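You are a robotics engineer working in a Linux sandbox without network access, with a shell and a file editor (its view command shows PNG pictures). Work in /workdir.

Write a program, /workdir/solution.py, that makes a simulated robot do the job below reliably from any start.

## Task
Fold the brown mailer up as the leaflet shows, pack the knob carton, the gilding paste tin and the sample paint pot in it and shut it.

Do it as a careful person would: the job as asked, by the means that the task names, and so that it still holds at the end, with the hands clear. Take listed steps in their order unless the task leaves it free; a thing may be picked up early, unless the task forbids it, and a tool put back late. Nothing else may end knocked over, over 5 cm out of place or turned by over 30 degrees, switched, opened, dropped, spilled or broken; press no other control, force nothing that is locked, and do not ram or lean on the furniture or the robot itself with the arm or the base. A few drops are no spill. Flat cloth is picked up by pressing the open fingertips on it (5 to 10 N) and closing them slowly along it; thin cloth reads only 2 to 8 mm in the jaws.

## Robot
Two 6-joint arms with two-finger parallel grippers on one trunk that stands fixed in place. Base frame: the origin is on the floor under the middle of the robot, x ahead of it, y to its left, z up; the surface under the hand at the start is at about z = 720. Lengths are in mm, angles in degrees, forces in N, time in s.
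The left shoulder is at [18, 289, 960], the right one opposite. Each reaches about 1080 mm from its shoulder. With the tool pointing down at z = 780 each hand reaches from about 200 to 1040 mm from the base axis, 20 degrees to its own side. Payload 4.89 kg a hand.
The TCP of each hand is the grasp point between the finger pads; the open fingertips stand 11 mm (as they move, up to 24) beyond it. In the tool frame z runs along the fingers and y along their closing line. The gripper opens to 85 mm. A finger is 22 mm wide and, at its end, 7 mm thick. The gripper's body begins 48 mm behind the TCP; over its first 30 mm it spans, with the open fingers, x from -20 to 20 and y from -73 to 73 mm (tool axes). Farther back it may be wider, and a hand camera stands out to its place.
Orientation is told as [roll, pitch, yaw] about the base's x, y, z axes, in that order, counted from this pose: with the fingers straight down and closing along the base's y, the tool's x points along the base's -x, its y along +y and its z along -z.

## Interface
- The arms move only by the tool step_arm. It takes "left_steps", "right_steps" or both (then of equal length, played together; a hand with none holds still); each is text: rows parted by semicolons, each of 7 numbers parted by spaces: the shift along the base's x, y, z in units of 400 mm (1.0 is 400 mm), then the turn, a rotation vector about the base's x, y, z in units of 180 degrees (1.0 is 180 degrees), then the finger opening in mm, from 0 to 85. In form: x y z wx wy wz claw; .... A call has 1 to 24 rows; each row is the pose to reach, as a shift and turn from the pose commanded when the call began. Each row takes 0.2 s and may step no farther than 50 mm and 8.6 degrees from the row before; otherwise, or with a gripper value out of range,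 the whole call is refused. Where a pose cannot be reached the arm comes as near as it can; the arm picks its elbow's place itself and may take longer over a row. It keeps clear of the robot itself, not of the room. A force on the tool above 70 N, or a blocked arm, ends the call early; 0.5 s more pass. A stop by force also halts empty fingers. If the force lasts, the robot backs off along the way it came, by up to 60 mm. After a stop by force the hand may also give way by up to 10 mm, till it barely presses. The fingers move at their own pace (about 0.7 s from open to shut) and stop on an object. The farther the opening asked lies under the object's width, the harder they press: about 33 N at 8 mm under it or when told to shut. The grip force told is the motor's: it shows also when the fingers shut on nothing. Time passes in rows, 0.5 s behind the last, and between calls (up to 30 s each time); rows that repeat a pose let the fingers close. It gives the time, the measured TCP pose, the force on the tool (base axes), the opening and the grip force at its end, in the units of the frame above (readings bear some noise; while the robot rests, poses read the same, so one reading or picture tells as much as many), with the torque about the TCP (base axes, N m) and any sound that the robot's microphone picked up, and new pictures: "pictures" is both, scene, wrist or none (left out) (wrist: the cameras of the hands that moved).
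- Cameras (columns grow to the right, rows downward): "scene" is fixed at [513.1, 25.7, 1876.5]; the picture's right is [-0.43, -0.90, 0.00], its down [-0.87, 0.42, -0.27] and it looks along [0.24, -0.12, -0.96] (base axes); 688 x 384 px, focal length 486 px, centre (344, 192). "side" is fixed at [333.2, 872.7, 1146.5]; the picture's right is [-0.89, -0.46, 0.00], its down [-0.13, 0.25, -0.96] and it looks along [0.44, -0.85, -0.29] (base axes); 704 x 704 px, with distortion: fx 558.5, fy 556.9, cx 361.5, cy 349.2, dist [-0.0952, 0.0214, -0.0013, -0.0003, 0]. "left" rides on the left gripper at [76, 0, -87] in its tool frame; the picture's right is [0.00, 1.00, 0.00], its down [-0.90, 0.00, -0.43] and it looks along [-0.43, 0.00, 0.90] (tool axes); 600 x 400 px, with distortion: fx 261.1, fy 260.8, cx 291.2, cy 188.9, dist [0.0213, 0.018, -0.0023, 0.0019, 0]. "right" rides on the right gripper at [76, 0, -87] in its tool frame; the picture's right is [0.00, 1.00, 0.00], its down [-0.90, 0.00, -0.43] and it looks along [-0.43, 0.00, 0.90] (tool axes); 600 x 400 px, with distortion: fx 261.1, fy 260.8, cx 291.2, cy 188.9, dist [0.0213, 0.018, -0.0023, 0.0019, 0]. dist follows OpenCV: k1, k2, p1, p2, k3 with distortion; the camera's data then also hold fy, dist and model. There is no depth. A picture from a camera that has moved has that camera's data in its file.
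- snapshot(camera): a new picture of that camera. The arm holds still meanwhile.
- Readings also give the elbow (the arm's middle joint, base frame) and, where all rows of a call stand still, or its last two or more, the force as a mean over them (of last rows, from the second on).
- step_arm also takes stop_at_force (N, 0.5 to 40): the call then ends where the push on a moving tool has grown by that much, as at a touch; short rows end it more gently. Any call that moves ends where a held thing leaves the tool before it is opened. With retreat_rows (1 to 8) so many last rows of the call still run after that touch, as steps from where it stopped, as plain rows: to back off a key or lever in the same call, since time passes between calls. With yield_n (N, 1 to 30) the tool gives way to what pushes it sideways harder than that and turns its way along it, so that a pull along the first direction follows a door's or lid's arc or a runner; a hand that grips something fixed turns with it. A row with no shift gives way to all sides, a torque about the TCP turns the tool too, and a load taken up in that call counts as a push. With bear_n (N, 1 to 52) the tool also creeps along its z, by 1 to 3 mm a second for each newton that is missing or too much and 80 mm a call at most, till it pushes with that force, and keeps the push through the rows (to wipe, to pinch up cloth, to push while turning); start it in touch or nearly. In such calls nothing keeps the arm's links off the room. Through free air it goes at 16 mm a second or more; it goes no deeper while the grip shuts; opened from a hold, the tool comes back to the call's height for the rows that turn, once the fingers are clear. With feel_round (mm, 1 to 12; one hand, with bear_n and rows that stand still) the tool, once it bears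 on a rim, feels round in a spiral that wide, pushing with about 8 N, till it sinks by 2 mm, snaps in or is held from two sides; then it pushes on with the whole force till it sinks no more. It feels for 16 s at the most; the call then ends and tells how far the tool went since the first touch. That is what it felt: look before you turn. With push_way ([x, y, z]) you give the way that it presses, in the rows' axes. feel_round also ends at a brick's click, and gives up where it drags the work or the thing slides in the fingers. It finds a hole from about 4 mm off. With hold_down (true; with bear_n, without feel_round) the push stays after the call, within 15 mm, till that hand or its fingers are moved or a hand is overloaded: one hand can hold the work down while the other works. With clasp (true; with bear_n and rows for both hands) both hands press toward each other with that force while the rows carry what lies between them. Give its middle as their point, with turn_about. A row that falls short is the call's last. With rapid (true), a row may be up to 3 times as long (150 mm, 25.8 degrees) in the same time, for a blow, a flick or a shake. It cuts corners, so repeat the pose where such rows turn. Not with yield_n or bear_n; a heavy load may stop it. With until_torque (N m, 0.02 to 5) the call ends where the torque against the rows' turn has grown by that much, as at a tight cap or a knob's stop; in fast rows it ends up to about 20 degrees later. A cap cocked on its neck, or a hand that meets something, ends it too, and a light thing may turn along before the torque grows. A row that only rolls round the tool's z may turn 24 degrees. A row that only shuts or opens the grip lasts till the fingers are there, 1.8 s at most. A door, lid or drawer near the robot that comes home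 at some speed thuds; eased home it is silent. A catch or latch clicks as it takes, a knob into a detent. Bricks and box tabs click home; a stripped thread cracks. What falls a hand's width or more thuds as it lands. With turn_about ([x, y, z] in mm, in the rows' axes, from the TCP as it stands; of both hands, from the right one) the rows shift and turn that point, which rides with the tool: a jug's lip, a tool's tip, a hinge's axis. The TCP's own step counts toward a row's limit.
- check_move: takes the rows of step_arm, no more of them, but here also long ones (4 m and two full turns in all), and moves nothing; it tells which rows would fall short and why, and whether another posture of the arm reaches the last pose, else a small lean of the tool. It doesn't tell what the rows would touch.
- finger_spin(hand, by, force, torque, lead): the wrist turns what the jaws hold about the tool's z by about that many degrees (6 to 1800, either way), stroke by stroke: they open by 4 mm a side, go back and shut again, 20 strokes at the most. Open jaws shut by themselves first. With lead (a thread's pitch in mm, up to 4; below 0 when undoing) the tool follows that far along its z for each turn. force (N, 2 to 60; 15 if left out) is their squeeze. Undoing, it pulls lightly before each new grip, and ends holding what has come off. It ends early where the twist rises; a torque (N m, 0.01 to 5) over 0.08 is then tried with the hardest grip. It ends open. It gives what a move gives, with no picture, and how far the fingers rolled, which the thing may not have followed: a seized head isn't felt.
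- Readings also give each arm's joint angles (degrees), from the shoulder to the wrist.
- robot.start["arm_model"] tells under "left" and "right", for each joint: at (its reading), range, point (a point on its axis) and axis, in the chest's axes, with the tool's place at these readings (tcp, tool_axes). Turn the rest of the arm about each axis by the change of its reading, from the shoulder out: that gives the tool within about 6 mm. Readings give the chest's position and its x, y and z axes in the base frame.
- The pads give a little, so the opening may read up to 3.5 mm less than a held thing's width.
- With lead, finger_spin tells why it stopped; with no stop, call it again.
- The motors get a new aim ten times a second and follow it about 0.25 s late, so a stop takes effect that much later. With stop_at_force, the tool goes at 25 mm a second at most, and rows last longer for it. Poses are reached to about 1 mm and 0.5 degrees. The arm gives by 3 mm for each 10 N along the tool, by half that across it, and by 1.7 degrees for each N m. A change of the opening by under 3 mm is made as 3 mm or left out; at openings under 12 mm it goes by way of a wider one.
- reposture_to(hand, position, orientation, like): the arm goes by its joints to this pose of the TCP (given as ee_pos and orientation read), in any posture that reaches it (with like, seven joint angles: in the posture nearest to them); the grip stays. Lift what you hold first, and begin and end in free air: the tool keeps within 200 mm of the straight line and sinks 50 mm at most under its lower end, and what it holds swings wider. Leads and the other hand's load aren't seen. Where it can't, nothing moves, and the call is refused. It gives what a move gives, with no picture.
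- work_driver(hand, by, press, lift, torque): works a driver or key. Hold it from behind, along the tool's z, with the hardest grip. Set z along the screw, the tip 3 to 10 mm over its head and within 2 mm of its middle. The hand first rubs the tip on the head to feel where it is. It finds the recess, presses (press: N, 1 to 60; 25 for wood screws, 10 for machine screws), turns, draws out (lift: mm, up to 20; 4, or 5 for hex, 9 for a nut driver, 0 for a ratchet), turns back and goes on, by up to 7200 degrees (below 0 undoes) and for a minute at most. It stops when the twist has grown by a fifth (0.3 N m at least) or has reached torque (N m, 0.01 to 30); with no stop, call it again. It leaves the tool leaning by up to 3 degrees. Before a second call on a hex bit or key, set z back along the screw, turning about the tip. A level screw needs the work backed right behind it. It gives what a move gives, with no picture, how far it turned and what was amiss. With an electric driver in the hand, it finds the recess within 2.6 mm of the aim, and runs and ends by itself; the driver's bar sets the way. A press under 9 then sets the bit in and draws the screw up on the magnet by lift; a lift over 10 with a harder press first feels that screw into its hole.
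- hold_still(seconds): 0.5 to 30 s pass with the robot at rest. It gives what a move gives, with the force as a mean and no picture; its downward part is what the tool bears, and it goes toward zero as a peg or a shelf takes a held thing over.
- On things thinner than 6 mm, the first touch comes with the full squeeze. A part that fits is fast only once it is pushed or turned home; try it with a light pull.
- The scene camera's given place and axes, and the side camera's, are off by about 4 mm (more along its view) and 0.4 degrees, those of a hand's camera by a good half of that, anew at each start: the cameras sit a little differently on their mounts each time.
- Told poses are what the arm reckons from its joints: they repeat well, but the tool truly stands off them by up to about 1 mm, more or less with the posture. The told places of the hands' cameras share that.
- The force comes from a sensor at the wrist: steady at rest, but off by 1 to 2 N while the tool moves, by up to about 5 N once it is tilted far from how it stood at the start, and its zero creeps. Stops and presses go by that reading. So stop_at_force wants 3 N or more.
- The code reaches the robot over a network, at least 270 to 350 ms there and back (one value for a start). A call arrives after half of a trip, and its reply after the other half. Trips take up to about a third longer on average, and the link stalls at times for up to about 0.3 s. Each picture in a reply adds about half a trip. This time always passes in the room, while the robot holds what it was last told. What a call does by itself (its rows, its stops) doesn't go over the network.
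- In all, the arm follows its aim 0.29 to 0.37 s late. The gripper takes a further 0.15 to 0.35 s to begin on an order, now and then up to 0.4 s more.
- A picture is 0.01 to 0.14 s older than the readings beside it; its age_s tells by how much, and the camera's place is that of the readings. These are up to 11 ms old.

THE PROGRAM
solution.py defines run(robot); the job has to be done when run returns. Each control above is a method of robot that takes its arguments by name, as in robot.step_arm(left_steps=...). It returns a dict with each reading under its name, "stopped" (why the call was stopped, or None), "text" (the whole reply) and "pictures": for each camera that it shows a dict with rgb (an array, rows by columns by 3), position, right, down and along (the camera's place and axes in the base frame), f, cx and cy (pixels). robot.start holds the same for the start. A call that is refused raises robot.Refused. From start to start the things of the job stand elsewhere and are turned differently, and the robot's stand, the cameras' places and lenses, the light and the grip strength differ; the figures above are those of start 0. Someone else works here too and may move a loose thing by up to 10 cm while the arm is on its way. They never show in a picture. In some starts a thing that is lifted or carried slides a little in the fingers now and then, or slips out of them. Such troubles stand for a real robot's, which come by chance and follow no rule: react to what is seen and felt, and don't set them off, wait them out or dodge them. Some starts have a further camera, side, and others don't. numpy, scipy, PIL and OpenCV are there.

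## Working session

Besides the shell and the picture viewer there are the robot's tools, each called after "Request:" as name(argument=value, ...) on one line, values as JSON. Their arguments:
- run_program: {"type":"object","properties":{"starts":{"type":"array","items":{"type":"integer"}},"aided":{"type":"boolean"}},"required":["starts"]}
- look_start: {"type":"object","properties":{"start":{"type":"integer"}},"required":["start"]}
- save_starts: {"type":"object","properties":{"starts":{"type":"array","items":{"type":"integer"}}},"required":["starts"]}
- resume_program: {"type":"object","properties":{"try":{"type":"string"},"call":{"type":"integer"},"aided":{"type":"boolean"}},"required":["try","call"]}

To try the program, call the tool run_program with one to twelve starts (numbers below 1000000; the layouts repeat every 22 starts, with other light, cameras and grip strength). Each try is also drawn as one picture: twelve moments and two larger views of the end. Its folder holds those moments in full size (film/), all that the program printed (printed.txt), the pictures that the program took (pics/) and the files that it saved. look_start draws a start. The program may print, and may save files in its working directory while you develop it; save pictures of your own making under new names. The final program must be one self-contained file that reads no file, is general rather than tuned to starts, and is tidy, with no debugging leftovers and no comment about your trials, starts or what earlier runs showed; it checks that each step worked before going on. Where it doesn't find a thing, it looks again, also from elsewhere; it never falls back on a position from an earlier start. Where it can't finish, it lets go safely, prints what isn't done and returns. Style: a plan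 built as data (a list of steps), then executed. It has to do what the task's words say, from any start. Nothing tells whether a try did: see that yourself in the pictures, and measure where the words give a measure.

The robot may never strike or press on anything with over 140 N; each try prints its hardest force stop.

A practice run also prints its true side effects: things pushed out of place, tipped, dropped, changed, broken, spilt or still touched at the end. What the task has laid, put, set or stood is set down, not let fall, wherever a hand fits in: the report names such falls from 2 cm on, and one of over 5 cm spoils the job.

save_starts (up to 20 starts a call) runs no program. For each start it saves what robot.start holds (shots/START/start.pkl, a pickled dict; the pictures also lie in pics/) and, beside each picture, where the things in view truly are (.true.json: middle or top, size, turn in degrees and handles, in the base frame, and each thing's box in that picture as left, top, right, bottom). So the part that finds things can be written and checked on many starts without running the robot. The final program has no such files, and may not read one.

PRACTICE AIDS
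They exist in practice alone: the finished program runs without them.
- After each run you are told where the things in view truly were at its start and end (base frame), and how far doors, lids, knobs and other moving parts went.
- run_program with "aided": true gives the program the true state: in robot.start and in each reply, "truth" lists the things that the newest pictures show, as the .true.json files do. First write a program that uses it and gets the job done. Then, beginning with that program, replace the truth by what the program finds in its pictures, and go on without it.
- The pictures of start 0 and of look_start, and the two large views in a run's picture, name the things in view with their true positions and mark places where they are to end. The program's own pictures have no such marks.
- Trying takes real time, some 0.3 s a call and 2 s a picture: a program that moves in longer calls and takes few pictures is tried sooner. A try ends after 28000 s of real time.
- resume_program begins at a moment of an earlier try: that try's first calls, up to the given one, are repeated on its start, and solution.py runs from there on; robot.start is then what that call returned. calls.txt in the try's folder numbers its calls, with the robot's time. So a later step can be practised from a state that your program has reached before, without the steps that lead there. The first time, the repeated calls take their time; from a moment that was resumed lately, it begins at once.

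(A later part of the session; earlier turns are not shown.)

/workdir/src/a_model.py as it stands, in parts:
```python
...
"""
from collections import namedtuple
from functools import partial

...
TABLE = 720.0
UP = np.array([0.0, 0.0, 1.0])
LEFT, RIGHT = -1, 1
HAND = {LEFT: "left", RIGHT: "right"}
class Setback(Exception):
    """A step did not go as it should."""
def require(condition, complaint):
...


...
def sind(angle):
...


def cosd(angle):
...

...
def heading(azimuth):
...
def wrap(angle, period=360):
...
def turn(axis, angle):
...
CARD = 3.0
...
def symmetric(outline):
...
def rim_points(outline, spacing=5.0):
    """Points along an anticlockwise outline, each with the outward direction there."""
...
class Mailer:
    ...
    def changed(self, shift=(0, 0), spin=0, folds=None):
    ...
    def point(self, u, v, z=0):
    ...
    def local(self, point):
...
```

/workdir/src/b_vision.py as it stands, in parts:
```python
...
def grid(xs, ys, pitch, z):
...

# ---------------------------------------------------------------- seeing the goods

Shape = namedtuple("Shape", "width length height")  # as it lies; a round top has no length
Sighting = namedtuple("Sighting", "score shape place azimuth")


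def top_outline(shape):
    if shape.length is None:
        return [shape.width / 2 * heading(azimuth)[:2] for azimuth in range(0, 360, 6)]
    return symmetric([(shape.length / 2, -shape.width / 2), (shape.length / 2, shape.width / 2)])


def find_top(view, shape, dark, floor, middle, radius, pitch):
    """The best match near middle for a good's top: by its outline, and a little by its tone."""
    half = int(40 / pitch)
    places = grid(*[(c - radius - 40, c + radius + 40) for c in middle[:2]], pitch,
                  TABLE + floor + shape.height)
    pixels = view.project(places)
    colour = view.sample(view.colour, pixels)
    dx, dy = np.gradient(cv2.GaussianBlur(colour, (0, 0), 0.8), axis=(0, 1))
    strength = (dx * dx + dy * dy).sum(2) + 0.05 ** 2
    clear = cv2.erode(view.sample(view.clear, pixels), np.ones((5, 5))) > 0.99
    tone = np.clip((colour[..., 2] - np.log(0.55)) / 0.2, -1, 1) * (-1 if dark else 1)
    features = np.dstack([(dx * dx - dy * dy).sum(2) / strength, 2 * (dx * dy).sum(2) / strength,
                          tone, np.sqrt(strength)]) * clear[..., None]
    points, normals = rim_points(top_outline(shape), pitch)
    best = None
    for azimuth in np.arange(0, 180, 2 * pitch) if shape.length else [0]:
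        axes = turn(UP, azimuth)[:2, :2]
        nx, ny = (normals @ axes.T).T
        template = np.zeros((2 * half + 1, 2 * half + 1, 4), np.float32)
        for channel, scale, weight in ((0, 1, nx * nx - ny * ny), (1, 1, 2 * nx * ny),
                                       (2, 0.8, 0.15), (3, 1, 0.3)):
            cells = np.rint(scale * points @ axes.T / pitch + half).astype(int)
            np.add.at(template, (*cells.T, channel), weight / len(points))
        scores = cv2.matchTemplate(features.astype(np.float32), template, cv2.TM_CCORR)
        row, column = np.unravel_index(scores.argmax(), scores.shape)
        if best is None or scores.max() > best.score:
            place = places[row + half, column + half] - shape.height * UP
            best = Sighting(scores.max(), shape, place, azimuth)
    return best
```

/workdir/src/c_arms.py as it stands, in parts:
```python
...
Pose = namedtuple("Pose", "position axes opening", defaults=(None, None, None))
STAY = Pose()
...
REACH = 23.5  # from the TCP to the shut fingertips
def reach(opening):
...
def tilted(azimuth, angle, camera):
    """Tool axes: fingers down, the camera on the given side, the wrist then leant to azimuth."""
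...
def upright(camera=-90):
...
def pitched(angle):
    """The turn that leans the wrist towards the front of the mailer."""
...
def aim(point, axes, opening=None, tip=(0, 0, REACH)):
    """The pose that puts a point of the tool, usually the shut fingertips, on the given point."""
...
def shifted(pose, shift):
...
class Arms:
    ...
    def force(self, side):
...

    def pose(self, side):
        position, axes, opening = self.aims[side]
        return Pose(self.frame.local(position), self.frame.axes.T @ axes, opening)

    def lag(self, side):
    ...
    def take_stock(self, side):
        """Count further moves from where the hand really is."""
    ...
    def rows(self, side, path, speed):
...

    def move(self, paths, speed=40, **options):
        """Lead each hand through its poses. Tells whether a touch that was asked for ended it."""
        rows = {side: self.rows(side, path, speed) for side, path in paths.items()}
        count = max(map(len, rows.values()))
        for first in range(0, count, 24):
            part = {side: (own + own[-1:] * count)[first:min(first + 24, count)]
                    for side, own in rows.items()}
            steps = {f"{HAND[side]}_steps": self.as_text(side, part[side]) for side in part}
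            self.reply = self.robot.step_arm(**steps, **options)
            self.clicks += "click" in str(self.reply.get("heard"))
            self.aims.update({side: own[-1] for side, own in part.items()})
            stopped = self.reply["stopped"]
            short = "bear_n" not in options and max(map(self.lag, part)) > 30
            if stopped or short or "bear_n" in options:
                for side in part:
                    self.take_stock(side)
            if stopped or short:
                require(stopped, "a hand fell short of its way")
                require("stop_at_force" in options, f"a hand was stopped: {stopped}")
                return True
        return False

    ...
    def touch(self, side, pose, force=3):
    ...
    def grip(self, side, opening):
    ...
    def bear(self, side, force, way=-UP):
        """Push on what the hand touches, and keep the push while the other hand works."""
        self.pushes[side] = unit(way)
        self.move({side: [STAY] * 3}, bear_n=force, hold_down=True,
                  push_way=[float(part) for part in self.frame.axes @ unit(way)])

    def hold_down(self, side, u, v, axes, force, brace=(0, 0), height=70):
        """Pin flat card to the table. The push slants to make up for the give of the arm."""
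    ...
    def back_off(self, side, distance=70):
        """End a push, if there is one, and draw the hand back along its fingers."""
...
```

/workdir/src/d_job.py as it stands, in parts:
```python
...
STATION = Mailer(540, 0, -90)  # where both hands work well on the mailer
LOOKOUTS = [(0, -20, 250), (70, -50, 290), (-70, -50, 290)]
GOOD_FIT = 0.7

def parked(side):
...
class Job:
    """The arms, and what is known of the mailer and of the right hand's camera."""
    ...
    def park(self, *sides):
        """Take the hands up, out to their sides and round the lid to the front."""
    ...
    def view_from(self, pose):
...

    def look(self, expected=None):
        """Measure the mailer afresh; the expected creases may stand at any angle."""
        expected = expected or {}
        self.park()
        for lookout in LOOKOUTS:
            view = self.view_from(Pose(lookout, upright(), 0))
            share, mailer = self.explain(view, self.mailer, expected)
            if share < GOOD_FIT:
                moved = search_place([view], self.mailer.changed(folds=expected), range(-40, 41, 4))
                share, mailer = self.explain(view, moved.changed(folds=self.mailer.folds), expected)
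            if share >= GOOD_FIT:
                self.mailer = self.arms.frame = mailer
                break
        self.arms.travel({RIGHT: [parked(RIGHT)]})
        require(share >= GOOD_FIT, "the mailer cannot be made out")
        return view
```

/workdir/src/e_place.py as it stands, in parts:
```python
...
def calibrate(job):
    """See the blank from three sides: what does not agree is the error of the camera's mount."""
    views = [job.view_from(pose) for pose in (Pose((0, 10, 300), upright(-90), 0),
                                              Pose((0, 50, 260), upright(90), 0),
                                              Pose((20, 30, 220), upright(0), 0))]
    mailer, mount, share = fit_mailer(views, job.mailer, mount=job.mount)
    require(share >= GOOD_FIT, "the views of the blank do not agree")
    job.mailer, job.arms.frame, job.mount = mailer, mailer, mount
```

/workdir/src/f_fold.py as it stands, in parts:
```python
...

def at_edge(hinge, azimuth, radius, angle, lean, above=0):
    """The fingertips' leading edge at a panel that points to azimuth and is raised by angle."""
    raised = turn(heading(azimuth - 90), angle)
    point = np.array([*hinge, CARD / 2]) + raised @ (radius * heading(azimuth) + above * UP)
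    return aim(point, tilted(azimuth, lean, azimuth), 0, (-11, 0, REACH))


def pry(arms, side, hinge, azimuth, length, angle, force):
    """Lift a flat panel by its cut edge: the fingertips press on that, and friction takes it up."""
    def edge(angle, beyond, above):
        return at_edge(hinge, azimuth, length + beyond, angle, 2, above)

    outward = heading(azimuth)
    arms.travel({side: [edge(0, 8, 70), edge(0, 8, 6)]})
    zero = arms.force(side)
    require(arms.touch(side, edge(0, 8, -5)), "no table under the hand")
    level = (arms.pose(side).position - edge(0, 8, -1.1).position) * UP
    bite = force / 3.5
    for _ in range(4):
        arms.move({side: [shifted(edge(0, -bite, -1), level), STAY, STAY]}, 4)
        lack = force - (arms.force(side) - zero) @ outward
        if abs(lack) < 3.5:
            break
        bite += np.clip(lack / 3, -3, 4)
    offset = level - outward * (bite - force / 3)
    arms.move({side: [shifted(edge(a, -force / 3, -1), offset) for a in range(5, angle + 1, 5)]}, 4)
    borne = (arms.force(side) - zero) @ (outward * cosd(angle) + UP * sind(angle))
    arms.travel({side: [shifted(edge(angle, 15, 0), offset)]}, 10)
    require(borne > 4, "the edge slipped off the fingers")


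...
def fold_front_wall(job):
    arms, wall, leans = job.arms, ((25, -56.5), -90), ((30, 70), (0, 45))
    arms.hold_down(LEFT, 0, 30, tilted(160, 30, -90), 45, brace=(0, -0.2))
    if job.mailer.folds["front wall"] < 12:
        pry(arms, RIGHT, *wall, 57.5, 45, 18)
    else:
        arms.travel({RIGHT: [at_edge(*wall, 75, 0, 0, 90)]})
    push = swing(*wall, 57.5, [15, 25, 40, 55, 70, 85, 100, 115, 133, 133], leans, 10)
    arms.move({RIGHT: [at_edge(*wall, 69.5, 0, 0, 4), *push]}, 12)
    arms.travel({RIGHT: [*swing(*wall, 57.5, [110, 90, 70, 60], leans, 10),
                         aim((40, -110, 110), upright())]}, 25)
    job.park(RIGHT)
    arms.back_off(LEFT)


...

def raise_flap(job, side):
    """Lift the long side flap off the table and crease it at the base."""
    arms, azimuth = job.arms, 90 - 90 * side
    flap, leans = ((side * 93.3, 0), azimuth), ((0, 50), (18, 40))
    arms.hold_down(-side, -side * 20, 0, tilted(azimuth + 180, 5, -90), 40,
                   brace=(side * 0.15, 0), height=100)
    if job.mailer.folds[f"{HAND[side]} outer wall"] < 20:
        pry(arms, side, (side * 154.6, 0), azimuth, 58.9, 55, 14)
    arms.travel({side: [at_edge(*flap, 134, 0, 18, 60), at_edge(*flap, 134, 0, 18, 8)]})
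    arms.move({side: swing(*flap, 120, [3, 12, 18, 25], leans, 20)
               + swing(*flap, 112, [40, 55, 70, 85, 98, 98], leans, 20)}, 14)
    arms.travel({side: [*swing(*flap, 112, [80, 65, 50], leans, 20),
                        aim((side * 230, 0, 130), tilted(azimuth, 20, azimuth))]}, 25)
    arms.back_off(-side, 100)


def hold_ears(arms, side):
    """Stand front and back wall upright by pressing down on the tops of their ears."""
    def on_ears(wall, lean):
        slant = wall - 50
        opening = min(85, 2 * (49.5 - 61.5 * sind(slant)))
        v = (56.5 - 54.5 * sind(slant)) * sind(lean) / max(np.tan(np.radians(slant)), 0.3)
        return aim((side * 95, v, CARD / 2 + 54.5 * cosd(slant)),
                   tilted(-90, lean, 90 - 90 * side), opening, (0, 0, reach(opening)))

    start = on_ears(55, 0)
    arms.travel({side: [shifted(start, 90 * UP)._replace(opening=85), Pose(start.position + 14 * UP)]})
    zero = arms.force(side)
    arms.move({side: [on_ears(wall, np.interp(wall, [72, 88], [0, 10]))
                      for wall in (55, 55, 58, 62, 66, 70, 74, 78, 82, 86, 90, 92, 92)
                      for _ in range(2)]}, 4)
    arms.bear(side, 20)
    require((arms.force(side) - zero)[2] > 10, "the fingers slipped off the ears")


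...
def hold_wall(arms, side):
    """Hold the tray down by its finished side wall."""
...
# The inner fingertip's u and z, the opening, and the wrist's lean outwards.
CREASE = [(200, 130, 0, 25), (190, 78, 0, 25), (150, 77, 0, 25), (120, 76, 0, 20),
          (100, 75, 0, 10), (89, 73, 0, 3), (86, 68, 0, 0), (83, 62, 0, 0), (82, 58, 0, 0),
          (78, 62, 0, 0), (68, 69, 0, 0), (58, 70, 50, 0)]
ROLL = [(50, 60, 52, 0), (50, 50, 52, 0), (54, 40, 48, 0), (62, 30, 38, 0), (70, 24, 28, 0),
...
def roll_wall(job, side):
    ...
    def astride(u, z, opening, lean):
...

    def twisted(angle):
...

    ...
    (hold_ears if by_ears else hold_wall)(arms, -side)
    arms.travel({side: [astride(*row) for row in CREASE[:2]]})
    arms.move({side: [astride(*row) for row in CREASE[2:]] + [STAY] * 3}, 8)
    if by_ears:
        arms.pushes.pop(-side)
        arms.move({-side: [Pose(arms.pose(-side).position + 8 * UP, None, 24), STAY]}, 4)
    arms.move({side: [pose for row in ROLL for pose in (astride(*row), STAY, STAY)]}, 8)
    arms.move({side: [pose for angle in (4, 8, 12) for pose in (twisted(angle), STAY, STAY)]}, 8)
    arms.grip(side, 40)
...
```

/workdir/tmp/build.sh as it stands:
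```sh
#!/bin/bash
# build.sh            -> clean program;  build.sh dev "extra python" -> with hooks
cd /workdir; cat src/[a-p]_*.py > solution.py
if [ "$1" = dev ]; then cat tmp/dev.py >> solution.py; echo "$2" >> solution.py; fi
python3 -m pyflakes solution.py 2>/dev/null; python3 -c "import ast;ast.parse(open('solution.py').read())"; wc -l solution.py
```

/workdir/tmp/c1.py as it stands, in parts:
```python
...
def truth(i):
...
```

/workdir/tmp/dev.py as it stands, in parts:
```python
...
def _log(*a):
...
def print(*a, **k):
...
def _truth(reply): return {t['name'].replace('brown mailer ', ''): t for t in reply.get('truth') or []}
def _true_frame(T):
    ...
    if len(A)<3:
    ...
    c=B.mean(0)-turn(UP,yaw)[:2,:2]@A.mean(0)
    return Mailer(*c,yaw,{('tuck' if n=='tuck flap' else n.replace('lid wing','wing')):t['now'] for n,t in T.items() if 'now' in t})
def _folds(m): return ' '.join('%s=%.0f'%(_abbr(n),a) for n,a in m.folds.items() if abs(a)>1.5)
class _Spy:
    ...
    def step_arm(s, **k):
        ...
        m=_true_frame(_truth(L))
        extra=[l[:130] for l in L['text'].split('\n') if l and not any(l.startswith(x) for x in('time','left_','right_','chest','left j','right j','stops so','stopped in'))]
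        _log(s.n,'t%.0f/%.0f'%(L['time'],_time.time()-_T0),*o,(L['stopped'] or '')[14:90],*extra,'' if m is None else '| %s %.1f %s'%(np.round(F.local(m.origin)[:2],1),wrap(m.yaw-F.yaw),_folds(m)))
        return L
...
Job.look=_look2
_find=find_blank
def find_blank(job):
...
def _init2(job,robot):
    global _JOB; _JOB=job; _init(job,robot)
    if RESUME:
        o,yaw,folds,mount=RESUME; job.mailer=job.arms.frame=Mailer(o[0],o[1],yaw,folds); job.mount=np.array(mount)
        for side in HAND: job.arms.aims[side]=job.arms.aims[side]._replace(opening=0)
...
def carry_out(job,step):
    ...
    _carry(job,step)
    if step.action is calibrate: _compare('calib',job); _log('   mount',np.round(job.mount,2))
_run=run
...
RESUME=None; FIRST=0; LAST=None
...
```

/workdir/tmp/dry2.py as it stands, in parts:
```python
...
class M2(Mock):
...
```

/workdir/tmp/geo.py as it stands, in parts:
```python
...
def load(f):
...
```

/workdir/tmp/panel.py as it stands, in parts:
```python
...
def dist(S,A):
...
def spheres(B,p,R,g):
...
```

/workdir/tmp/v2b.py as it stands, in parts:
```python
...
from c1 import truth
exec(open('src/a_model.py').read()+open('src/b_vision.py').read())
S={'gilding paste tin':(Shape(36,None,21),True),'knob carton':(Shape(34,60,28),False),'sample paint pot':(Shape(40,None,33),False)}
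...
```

```bash
cd /workdir && python3 - <<'EOF'
def sub(p, old, new, n=1):
    s=open(p).read(); assert s.count(old)>=1, (p, old); open(p,'w').write(s.replace(old,new)) 
# ---- arms
sub('src/a_model.py','from collections import namedtuple\n','import re\nfrom collections import namedtuple\n')
sub('src/c_arms.py','''    def pose(self, side):
        position, axes, opening = self.aims[side]
        return Pose(self.frame.local(position), self.frame.axes.T @ axes, opening)
''','''    def local(self, pose):
        return Pose(self.frame.local(pose.position), self.frame.axes.T @ pose.axes, pose.opening)

    def pose(self, side):
        return self.local(self.aims[side])
''')
sub('src/c_arms.py','''    def move(self, paths, speed=40, **options):''','''    def move(self, paths, speed=40, carrying=False, **options):''')
sub('src/c_arms.py','''            if stopped or short:
                require(stopped, "a hand fell short of its way")
                require("stop_at_force" in options, f"a hand was stopped: {stopped}")
                return True
''','''            if stopped and "held thing left" in stopped:
                require(not carrying, "the load slipped out of the fingers")
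                done = first + int(re.search(r"\\d+", stopped + "1")[0])
                rest = {side: list(map(self.local, own[done:] or own[-1:]))
                        for side, own in rows.items()}
                return self.move(rest, speed, **options)
            if stopped or short:
                require(stopped, "a hand fell short of its way")
                require("stop_at_force" in options, f"a hand was stopped: {stopped}")
                return True
''')
sub('src/c_arms.py','self.move({side: [STAY] * 3}, bear_n','self.move({side: [STAY] * 5}, bear_n')
# ---- folding
s=open('src/f_fold.py').read()
s=s.replace('''        if abs(lack) < 3.5:''','''        if abs(lack) < 2.5:''')
s=s.replace('''    borne = (arms.force(side) - zero) @ (outward * cosd(angle) + UP * sind(angle))
''','').replace('''    require(borne > 4, "the edge slipped off the fingers")
''','')
s=s.replace("pry(arms, RIGHT, *wall, 57.5, 45, 18)","pry(arms, RIGHT, *wall, 57.5, 45, 22)")
a=s.index('def raise_flap'); b=s.index('def hold_ears')
s=s[:a]+'''# The fingertips' leading edge on its way under a side flap: u, z, and the wrist's lean outwards.
UNDER_FLAP = [(227, 10, 18), (206, 11, 20), (200, 18, 26), (185, 28, 34), (160, 36, 42),
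              (135, 44, 45), (112, 51, 40), (96, 52, 30)]


def under_flap(side, u, z, lean, pitch=0):
    azimuth = 90 - 90 * side
    return aim((side * u, 0, z), pitched(pitch) @ tilted(azimuth, lean, azimuth), 0, (-11, 0, REACH))


def raise_flap(job, side):
    """Lift the long side flap off the table and crease it at the base."""
    arms, azimuth = job.arms, 90 - 90 * side
    arms.hold_down(-side, -side * 20, 0, tilted(azimuth + 180, 5, -90), 40,
                   brace=(side * 0.15, 0), height=100)
    if sum(job.mailer.folds[name] for name in both(side, 0, *FLAP)) < 12:
        pry(arms, side, (side * 154.6, 0), azimuth, 58.9, 55, 17)
    push = [under_flap(side, *row) for row in UNDER_FLAP]
    arms.travel({side: [under_flap(side, 227, 70, 18), push[0]]})
    arms.move({side: [*push, under_flap(side, 87, 51, 28), STAY, STAY]}, 14)
    arms.travel({side: [*push[:-4:-1], under_flap(side, 175, 55, 40),
                        under_flap(side, 230, 130, 20)]}, 25)
    arms.back_off(-side, 100)


'''+s[b:]
s=s.replace('''CREASE = [(200, 130, 0, 25), (190, 78, 0, 25), (150, 77, 0, 25), (120, 76, 0, 20),
          (100, 75, 0, 10), (89, 73, 0, 3), (86, 68, 0, 0), (83, 62, 0, 0), (82, 58, 0, 0),
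          (78, 62, 0, 0), (68, 69, 0, 0), (58, 70, 50, 0)]''','''CREASE = [(107, 52, 0, 25), (103, 68, 0, 18), (100, 75, 0, 10), (89, 73, 0, 3), (86, 68, 0, 0),
          (83, 62, 0, 0), (82, 58, 0, 0), (78, 62, 0, 0), (68, 69, 0, 0), (58, 70, 50, 0)]''')
s=s.replace('''    arms.travel({side: [astride(*row) for row in CREASE[:2]]})
    arms.move({side: [astride(*row) for row in CREASE[2:]] + [STAY] * 3}, 8)
''','''    arms.travel({side: [under_flap(side, 240, 90, 30, 15), under_flap(side, 210, 30, 34, 15)]})
    arms.move({side: [under_flap(side, *row, 15) for row in UNDER_FLAP[3:]]}, 14)
    arms.move({side: [astride(*row) for row in CREASE] + [STAY] * 3}, 8)
''')
s=s.replace('''    arms.move({side: [pose for angle in (4, 8, 12)''','''    if by_ears:
        arms.move({-side: [Pose(arms.pose(-side).position - 3 * UP, None, 17), STAY]}, 4)
        arms.bear(-side, 16)
    arms.move({side: [pose for angle in (4, 8, 12)''')
s=s.replace('''def at_edge(''','''FLAP = ("outer wall", "wall top", "inner wall")


def both(side, angle, *names):
    return {f"{HAND[side]} {name}": angle for name in names}


def at_edge(''',1)
open('src/f_fold.py','w').write(s)

# ---- vision of goods
s=open('src/b_vision.py').read()
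a=s.index('\n\n\n# ---------------------------------------------------------------- seeing the goods')
s=s[:a].rstrip('\n')+'''


# ---------------------------------------------------------------- seeing the goods

Top = namedtuple("Top", "width length height dark")  # a round top has no length
Sighting = namedtuple("Sighting", "score place azimuth")


def top_outline(top):
    if top.length is None:
        return [top.width / 2 * heading(azimuth)[:2] for azimuth in range(0, 360, 6)]
    return symmetric([(top.length / 2, -top.width / 2), (top.length / 2, top.width / 2)])


def find_top(view, top, floor, middle, radius, pitch):
    """The best match near middle for a good's top: by its outline, and a little by its tone."""
    half = int(40 / pitch)
    places = grid(*[(c - radius - 40, c + radius + 40) for c in middle[:2]], pitch,
                  TABLE + floor + top.height)
    pixels = view.project(places)
    colour = view.sample(view.colour, pixels)
    dx, dy = np.gradient(cv2.GaussianBlur(colour, (0, 0), 0.8), axis=(0, 1))
    strength = (dx * dx + dy * dy).sum(2) + 0.05 ** 2
    clear = cv2.erode(view.sample(view.clear, pixels), np.ones((5, 5))) > 0.99
    tone = np.clip((colour[..., 2] - np.log(0.55)) / 0.2, -1, 1) * (-1 if top.dark else 1)
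    features = np.dstack([(dx * dx - dy * dy).sum(2) / strength, 2 * (dx * dy).sum(2) / strength,
                          tone, np.sqrt(strength)]) * clear[..., None]
    points, normals = rim_points(top_outline(top), pitch)
    best = None
    for azimuth in np.arange(0, 180, 2 * pitch) if top.length else [0]:
        axes = turn(UP, azimuth)[:2, :2]
        nx, ny = (normals @ axes.T).T
        template = np.zeros((2 * half + 1, 2 * half + 1, 4), np.float32)
        for channel, scale, weight in ((0, 1, nx * nx - ny * ny), (1, 1, 2 * nx * ny),
                                       (2, 0.8, 0.15), (3, 1, 0.3)):
            cells = np.rint(scale * points @ axes.T / pitch + half).astype(int)
            np.add.at(template, (*cells.T, channel), weight / len(points))
        scores = cv2.matchTemplate(features.astype(np.float32), template, cv2.TM_CCORR)
        row, column = np.unravel_index(scores.argmax(), scores.shape)
        if best is None or scores.max() > best.score:
            best = Sighting(scores.max(), places[row + half, column + half] - top.height * UP, azimuth)
    return best
'''
open('src/b_vision.py','w').write(s)
sub('src/d_job.py','''    def look(self, expected=None):''','''    def look(self, expected=None, lookouts=FROM_ABOVE):''')
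sub('src/d_job.py','''LOOKOUTS = [(0, -20, 250), (70, -50, 290), (-70, -50, 290)]
''','''FROM_ABOVE = [Pose(place, upright(), 0) for place in ((0, -20, 250), (70, -50, 290), (-70, -50, 290))]
''')
sub('src/d_job.py','''        for lookout in LOOKOUTS:
            view = self.view_from(Pose(lookout, upright(), 0))
''','''        for lookout in lookouts:
            view = self.view_from(lookout)
''')
EOF
cat > src/g_pack.py <<'EOF'


# ---------------------------------------------------------------- packing

# The grip is how far above its bottom the fingertips hold a good. The wrist leans away from the
# standing lid, the more so the nearer the good's spot in the tray lies to it.
Good = namedtuple("Good", "name top width grip spot lean")
GOODS = [Good("knob carton", Top(34, 60, 28, False), 34, 11, (-33, -8), 10),
         Good("gilding paste tin", Top(35, None, 20, True), 43, 6.5, (26, 25), 22),
         Good("sample paint pot", Top(40, None, 33, False), 40, 15, (30, -22), 6)]
BOARD = 9.0  # thickness of the board that the goods wait on
VANTAGES = [(460, 190, 360), (250, 80, 360), (480, 20, 330), (330, 300, 330)]
GATE = (165, -25)  # beside the tray, where a good is lifted over the wall
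SEEN = 0.85


def find_good(job, good):
    """Search for a good from afar and measure it from close above. Also gives its neighbours."""
    job.arms.frame = STATION
    for vantage in VANTAGES:
        view = job.view_from(Pose(vantage, upright(), 0))
        rough = {other: find_top(view, other.top, BOARD, STATION.point(*vantage[:2]), 260, 2)
                 for other in GOODS[GOODS.index(good):]}
        if rough[good].score < SEEN:
            continue
        place = rough.pop(good).place
        view = job.view_from(Pose(STATION.local(place) + (0, 45, 170), upright(), 0))
        place = find_top(view, good.top, BOARD, place, 110, 2).place
        around = view.project(place + 36 * np.array([heading(a) for a in range(0, 360, 10)]))
        floor = BOARD if np.median(view.sample(view.card, around)) > 0 else 0
        close = find_top(view, good.top, floor, place, 10, 1)
        if close.score >= SEEN:
            return close, [other.place for other in rough.values() if other.score >= SEEN]
    raise Setback(f"the {good.name} is not to be seen")


def holding(good, place, camera=-90, opening=None):
    """The pose in which the hand holds a good whose bottom is at the place."""
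    return aim(place + good.grip * UP, tilted(camera, good.lean, camera), opening,
               (0, 0, reach(good.width)))


def set_down(arms, depth, opening):
    """Lower what the right hand holds until it stands, and let go of it."""
    arms.move({RIGHT: [shifted(arms.pose(RIGHT), -depth * UP)]}, 3, True, stop_at_force=3)
    arms.grip(RIGHT, opening)


def pack(job, good):
    arms = job.arms
    sighting, neighbours = find_good(job, good)
    arms.frame = job.mailer
    place, gate = job.mailer.local(sighting.place), np.array([*GATE, 0.0])
    neighbours = sorted((job.mailer.local(other) - place for other in neighbours), key=np.linalg.norm)
    camera = -90
    if good.top.length:
        camera = sighting.azimuth - job.mailer.yaw
    elif neighbours:
        camera = np.degrees(np.arctan2(neighbours[0][1], neighbours[0][0]))
    camera = wrap(camera + 70, 180) - 70

    arms.travel({RIGHT: [holding(good, place + 80 * UP, camera, good.width + 20),
                         holding(good, place + 40 * UP, camera)]})
    require(not arms.move({RIGHT: [holding(good, place, camera)]}, 5, stop_at_force=4),
            f"the fingers met something on their way round the {good.name}")
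    require(-2.5 < arms.grip(RIGHT, good.width - 4) - good.width < 4,
            f"the {good.name} is not between the fingers")

    way = np.linspace(0, gate - place, 50)[:, :2]
    crowded = any(np.linalg.norm(way - other[:2], axis=1).min() < 75 for other in neighbours)
    height = UP * (47 if crowded else 20)
    spot = np.array([*good.spot, CARD])
    over_wall = [holding(good, gate + 73 * UP), holding(good, spot + 70 * UP)]
    arms.move({RIGHT: [holding(good, place * (1, 1, 0) + height, camera), STAY,
                       holding(good, gate + height), STAY, over_wall[0], STAY, STAY,
                       over_wall[1], STAY]}, 25, True)
    require(arms.width(RIGHT) > good.width - 2.5, f"the {good.name} is no longer in the hand")
    if arms.move({RIGHT: [holding(good, spot + 14 * UP)]}, 5, True, stop_at_force=4):
        arms.move({RIGHT: [over_wall[1], STAY, STAY, over_wall[0], STAY,
                           holding(good, gate + (40, 0, 20))]}, 25, True)
        raise Setback(f"there is no room for the {good.name}")
    set_down(arms, 20, good.width + 6)
    arms.travel({RIGHT: [shifted(arms.pose(RIGHT), 80 * UP), STAY, over_wall[0]]}, 25)


def check_packed(job, good):
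    sighting = find_top(job.look(), good.top, CARD, job.mailer.origin, 80, 1)
    u, v, _ = job.mailer.local(sighting.place)
    require(sighting.score >= SEEN and abs(u) < 70 and abs(v) < 42,
            f"the {good.name} is not in the tray")
EOF
cat > src/h_shut.py <<'EOF'


# ---------------------------------------------------------------- shutting the lid

LID_HINGE = (57.5, 59.7)  # v and z
LID_LENGTH, LID_HALF_WIDTH = 109.7, 81.7


def by_lid(u, along, ahead, angle=0):
    """A point so far along the lid from its hinge, and so far ahead of its inner side."""
    return np.array([u, *LID_HINGE]) + pitched(angle) @ (0, -ahead, along)


def at_wing(side, beyond, ahead, opening, along=56):
    """From the side, with the front finger's pad so far beyond the wing's crease and ahead."""
    azimuth = 90 - 90 * side
    return aim(by_lid(side * (LID_HALF_WIDTH + beyond), along, ahead - opening / 2),
               tilted(azimuth, 55, azimuth), opening, (0, 0, reach(opening)))


WING = [(36, -30, 45), (34, -5, 45), (29, 10, 45), (19, 21, 45), (8, 27, 45), (-2, 29, 45),
        (-14, 28, 45), (-24, 21, 40), (-31, 12, 30), (-33, 8, 14), (-33, 4.5, 6)]
TUCK = [(36, -5), (31, 10), (21, 22), (10, 29), (0, 33), (-9, 35), (-9, 35)]


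def pinch_wing(arms, side):
    """Sweep a wing round and press it flat against the lid, so that it rests turned well in."""
    arms.travel({side: [at_wing(side, 110, -30, 45, 90), at_wing(side, *WING[0])]})
    arms.move({side: [at_wing(side, *row) for row in WING[1:]]}, 10)
    require(2 < arms.grip(side, 0) < 14, "the wing is not between the fingers")


def release_wing(arms, side):
    arms.move({side: [at_wing(side, -33, 15, 30)] * 4
               + [at_wing(side, -20, 28, 50), at_wing(side, 40, 28, 50)]}, 15)


def fold_lid_flaps(job):
    """Fold the wings and the tuck forward. The left hand steadies the lid by its wing."""
    def at_tuck(beyond, ahead, u=-5):
        return aim(by_lid(u, LID_LENGTH + beyond, ahead), upright(0), 0)

    arms = job.arms
    hold_wall(arms, RIGHT)
    pinch_wing(arms, LEFT)
    arms.pushes.pop(RIGHT)
    arms.grip(RIGHT, 36)
    arms.back_off(RIGHT)
    arms.travel({RIGHT: [over_wall(230, 110, 45)]})
    pinch_wing(arms, RIGHT)
    release_wing(arms, RIGHT)
    arms.travel({RIGHT: [at_wing(RIGHT, 60, -10, 0, 190), at_tuck(75, -25, 20), at_tuck(36, -20)]})
    arms.move({RIGHT: [at_tuck(*row) for row in TUCK]}, 10)
    arms.travel({RIGHT: [at_tuck(15, 35), at_tuck(70, 25), at_tuck(70, 25, 200)]}, 25)
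    release_wing(arms, LEFT)


# The lid's angle, and where the front finger holds the tuck: beyond the lid's end and ahead.
ARC = [(10, -4, 29), (20, -5, 29), (30, -6, 29), (40, -8, 28), (50, -10, 28), (58, -11, 28),
       (62, -11, 28), (65, -12, 28), (67, -13, 28), (69, -14, 28)]
# The lid's angle, how far along it the rear finger presses, the opening, and the wrist's pitch.
PRESS = [(72, 82, 44, 20), (80, 85, 44, 0), (86, 85, 44, -8), (89, 92, 20, -8), (90, 100, 0, 0)]


def shut_lid(job):
    """Lead the lid over by its corner, the tuck held in; once that is inside, press it home."""
    def at_corner(angle, beyond, ahead, slack=1):
        opening = (max(ahead, 28) + 1.5) / cosd(angle / 2) + slack
        return aim(by_lid(-5, LID_LENGTH + beyond, ahead, angle), pitched(angle / 2) @ upright(0),
                   opening, (0, opening / 2, reach(opening)))

    def on_lid(angle, along, opening, pitch):
        return aim(by_lid(-5, along, -CARD / 2, angle), pitched(pitch) @ upright(0), opening,
                   (0, -opening / 2, reach(opening)))

    def behind(gap, z=25, u=-5):
        return aim((u, 68.2 + gap, z), tilted(125, 45, 125), 0)

    arms, start = job.arms, np.clip(job.mailer.folds["lid"], 0, 55)
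    arms.travel({LEFT: [behind(50, 110, -190), behind(40, 60), behind(8)],
                 RIGHT: [shifted(parked(RIGHT), 120 * UP), at_corner(start, 75, 10, 15)]})
    arms.move({LEFT: [behind(-1)],
               RIGHT: [at_corner(start, *row)
                       for row in ((55, 15, 15), (32, 26, 15), (10, 30, 10), (-3, 30, 4))]}, 10)
    arms.move({RIGHT: [at_corner(*row) for row in ARC if row[0] > start] + [STAY] * 2}, 6)
    arms.move({RIGHT: [pose for row in PRESS for pose in (on_lid(*row), STAY, STAY)]}, 8)
    arms.touch(RIGHT, shifted(arms.pose(RIGHT), -12 * UP), 20)
    arms.back_off(RIGHT)
    arms.travel({LEFT: [behind(40, 80)]})


FROM_THE_SIDE = [Pose((200, 20, z), tilted(0, 30, -90), 0) for z in (130, 170)]


def check_shut(job):
    job.look({"lid": 90, "tuck": 90}, FROM_THE_SIDE)
    require(job.mailer.folds["lid"] > 84 and job.mailer.folds["tuck"] > 70, "the lid is not shut")
EOF
cat > src/p_plan.py <<'EOF'


# ---------------------------------------------------------------- the plan

Step = namedtuple("Step", "title action check")
TRIES = 4


def folded(angles):
    """The check that the creases rest at about the given angles, or beyond."""
    def check(job):
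        job.look(angles)
        short = [name for name, angle in angles.items() if job.mailer.folds[name] < angle - 15]
        require(not short, f"not folded far enough: {', '.join(short)}")
    return check


PLAN = [
    Step("lay the blank square", lay_square, calibrate),
    Step("fold the front wall up", fold_front_wall, folded({"front wall": 72})),
    Step("start the back wall's crease", start_back_crease, folded({"back wall": 28})),
    Step("fold the back wall up", fold_back_wall, folded({"back wall": 66})),
    *(Step(f"fold the {HAND[side]} ears in", partial(fold_ears, side=side),
           folded(both(side, 85, "front ear", "back ear"))) for side in (RIGHT, LEFT)),
    *(Step(f"raise the {HAND[side]} flap", partial(raise_flap, side=side),
           folded(both(side, 45, "outer wall") | both(side, 10, "wall top", "inner wall")))
      for side in (RIGHT, LEFT)),
    *(Step(f"roll the {HAND[side]} wall in", partial(roll_wall, side=side),
           folded(both(side, 90, *FLAP) | {"front wall": 88, "back wall": 88}))
      for side in (LEFT, RIGHT)),
    *(Step(f"pack the {good.name}", partial(pack, good=good), partial(check_packed, good=good))
      for good in GOODS),
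    Step("fold the lid's wings and tuck", fold_lid_flaps,
         folded({"left wing": 98, "right wing": 98, "tuck": 52})),
    Step("shut the lid", shut_lid, check_shut),
]


def let_go(arms):
    """Set down what is carried, open what is shut on something, and draw both hands back."""
    for side in HAND:
        arms.take_stock(side)
        width = arms.width(side)
        if arms.aims[side].opening < width - 1:
            if side == RIGHT and width > 30 and arms.aims[side].opening > 25:
                set_down(arms, 90, width + 6)
            else:
                arms.grip(side, min(width + 25, 85))
    for side in HAND:
        arms.back_off(side)


def carry_out(job, step):
    for _ in range(TRIES):
        print(step.title)
        try:
            step.action(job)
        except Setback as setback:
            print(f"  setback: {setback}")
            let_go(job.arms)
        try:
            return step.check(job)
        except Setback as setback:
            print(f"  check failed: {setback}")
    raise Setback(f"{TRIES} tries did not do it")


def run(robot):
    job = Job(robot)
    for index, step in enumerate(PLAN):
        try:
            carry_out(job, step)
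        except (Setback, robot.Refused) as trouble:
            print(f"Giving up ({trouble}). Not done: {'; '.join(s.title for s in PLAN[index:])}.")
            let_go(job.arms)
            return
    print("The mailer is folded, packed and shut.")
EOF
python3 - <<'EOF'
p='/workdir/src/e_place.py'; s=open(p).read()
s=s.replace('''    """See the blank from three sides: what does not agree is the error of the camera's mount."""
''','''    """See the blank from three sides: what does not agree is the error of the camera's mount."""
    require(job.arms.frame is job.mailer is not STATION, "the blank does not lie square")
''')
open(p,'w').write(s)
p='/workdir/tmp/dev.py'; s=open(p).read()
s=s.replace("if step.action is calibrate:","if step.check is calibrate:")
s=s.replace('''    if RESUME:
        o,yaw,folds,mount=RESUME; job''','''    if RESUME:
        key=min(RESUME,key=lambda t:abs(t-robot.start['time'])); robot.n,o,yaw,folds,mount=RESUME[key]; job''')
s=s.replace("extra=[l[:130]","extra=[l[:90]").replace("(L['stopped'] or '')[14:90]","(L['stopped'] or '').replace('the force on the tool','F').replace('stopped in ','').replace(' hand','')[:44]")
s=s.replace("_find=find_blank","""_top=find_top
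def find_top(view,top,floor,middle,radius,pitch):
    s=_top(view,top,floor,middle,radius,pitch); n=[g.name for g in GOODS if g.top==top]; t=_truth(_JOB.arms.robot.shot).get(n[0]) if n else None
    _log('   TOP',n,'floor',floor,'r',radius,'%.2f'%s.score,np.round(s.place),'az %.0f'%s.azimuth,'' if t is None else 'err %s true z %.0f yaw %.0f'%(np.round(s.place[:2]-t['centre'][:2]),t['centre'][2],t['yaw'])); return s
_find=find_blank""")
open(p,'w').write(s)
EOF
cat > tmp/res.py <<'EOF'
"""res.py FIRST LAST run_dir[:call] ...   -> dev build that resumes at PLAN[FIRST]; prints the call numbers"""
import sys,re,pickle,subprocess,glob
first,last=int(sys.argv[1]),sys.argv[2]
G={}; exec(''.join(open(f).read() for f in sorted(glob.glob('/workdir/src/[a-p]_*.py'))),G); title=G['PLAN'][first].title; R={}; extra=''
for a in sys.argv[3:]:
    if '=' in a or a.startswith('exec'): extra+='\n'+a; continue
    d,_,c=a.partition(':'); d=glob.glob('/workdir/runs/'+d)[0]
    c=int(c) if c else int(re.search(r'STEP %s after call (\d+)'%re.escape(title),open(d+'/log.txt').read())[1])
    f=max(x for x in glob.glob(d+'/state_*.pkl') if int(x[-7:-4])<=c)
    o,yaw,folds,mount=pickle.load(open(f,'rb')); t=float([l for l in open(d+'/calls.txt') if l.split()[0]==str(c)][0].split()[1])
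    R[t]=(c,[round(float(x),2) for x in o],round(float(yaw),2),{k:round(float(v),1) for k,v in folds.items()},[round(float(x),3) for x in mount]); print(d.split('/')[-1],'call',c,'t',t,f[-13:])
subprocess.run(['/workdir/tmp/build.sh','dev','FIRST=%d; LAST=%s; RESUME=%r%s'%(first,last,R,extra)])
EOF
cat > tmp/dry3.py <<'EOF'
import sys; sys.path.insert(0,'tmp')
from dry2 import *
ab=lambda n:{'tuck':'tf'}.get(n,''.join(w[0] for w in n.replace('wing','lid wing').split()))
m=M2(0); job=Job(m); S=G['STATION']; job.mailer=job.arms.frame=S.changed(); job.arms.travel({-1:[G['parked'](-1)]}); job.arms.travel({1:[Pose((0,0,300),G['upright'](),0)]})
def look(job,expected=None,lookouts=G['FROM_ABOVE']):
    job.mailer=job.mailer.changed(folds=expected or {}); job.park(); job.arms.travel({1:[lookouts[0]]}); job.arms.travel({1:[G['parked'](1)]})
Job.look=look
class V:
    card=None
    def project(s,p): return p
    def sample(s,*a): return [1]
Job.view_from=lambda job,pose:(job.arms.travel({1:[pose]}),V())[1]
TR=truth(int(sys.argv[2]) if len(sys.argv)>2 else 0)
def top(view,top,floor,*a):
    t=TR[[g.name for g in G['GOODS'] if g.top==top][0]]; return G['Sighting'](1,np.array([*t['centre'][:2],729.]),t['yaw']+90)
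G['find_top']=top
class B: inv=staticmethod(lambda p:S.local(p))
tr=G['Arms'].travel
def travel(arms,paths,*a,**k):
    n0=len(m.log); tr(arms,paths,*a,**k); worst={}
    A={ab(n):v for n,v in job.mailer.folds.items()}
    for n,l in m.log[n0:]:
        for side in paths:
            (p,R),g,q=l[G['HAND'][side]]; Sp,H=panel.spheres(B,p,R,g)
            for k_,(d,i) in panel.dist(Sp,A).items():
                if d<4 and d<worst.get((side,k_),(99,))[0]: worst[side,k_]=(round(d),tuple(S.local(p).round()),tuple(H[i,:3].round()))
    if worst: print('   travel',m.n,{k:(v[0],[int(x) for x in v[1]],[int(x) for x in v[2]]) for k,v in worst.items()})
G['Arms'].travel=travel
for i,step in enumerate(G['PLAN'][1:],1):
    if i<int(sys.argv[1]):
        if step.check.__class__.__name__=='function': job.mailer=job.mailer.changed(folds=step.check.__closure__[0].cell_contents)
        continue
    print(step.title,'t=%.0f n=%d'%(m.t,m.n)); step.action(job); step.check(job)
print(m.t,m.n)
EOF
tmp/build.sh && python3 tmp/dry3.py 6 2>&1 | grep -v "low': 71[0-9]}$" | cut -c1-250
```

```text
1226 solution.py
raise the right flap t=5 n=2
!!! call 3 {'gap': -41}
!!! call 6 {'gap': -4}
raise the left flap t=50 n=20
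roll the left wall in t=95 n=38
roll the right wall in t=157 n=61
pack the knob carton t=204 n=80
pack the gilding paste tin t=240 n=94
pack the sample paint pot t=274 n=108
fold the lid's wings and tuck t=308 n=122
   travel 136 {(1, 'rlw'): (-2, [144, 58, 161], [8, -4, 21]), (1, 'tf'): (-1, [-5, 78, 229], [5, 8, 14])}
shut the lid t=365 n=142
404.50000000000017 155
```

```bash
cd /workdir && tmp/build.sh dev ""
```

```text
1305 solution.py
```

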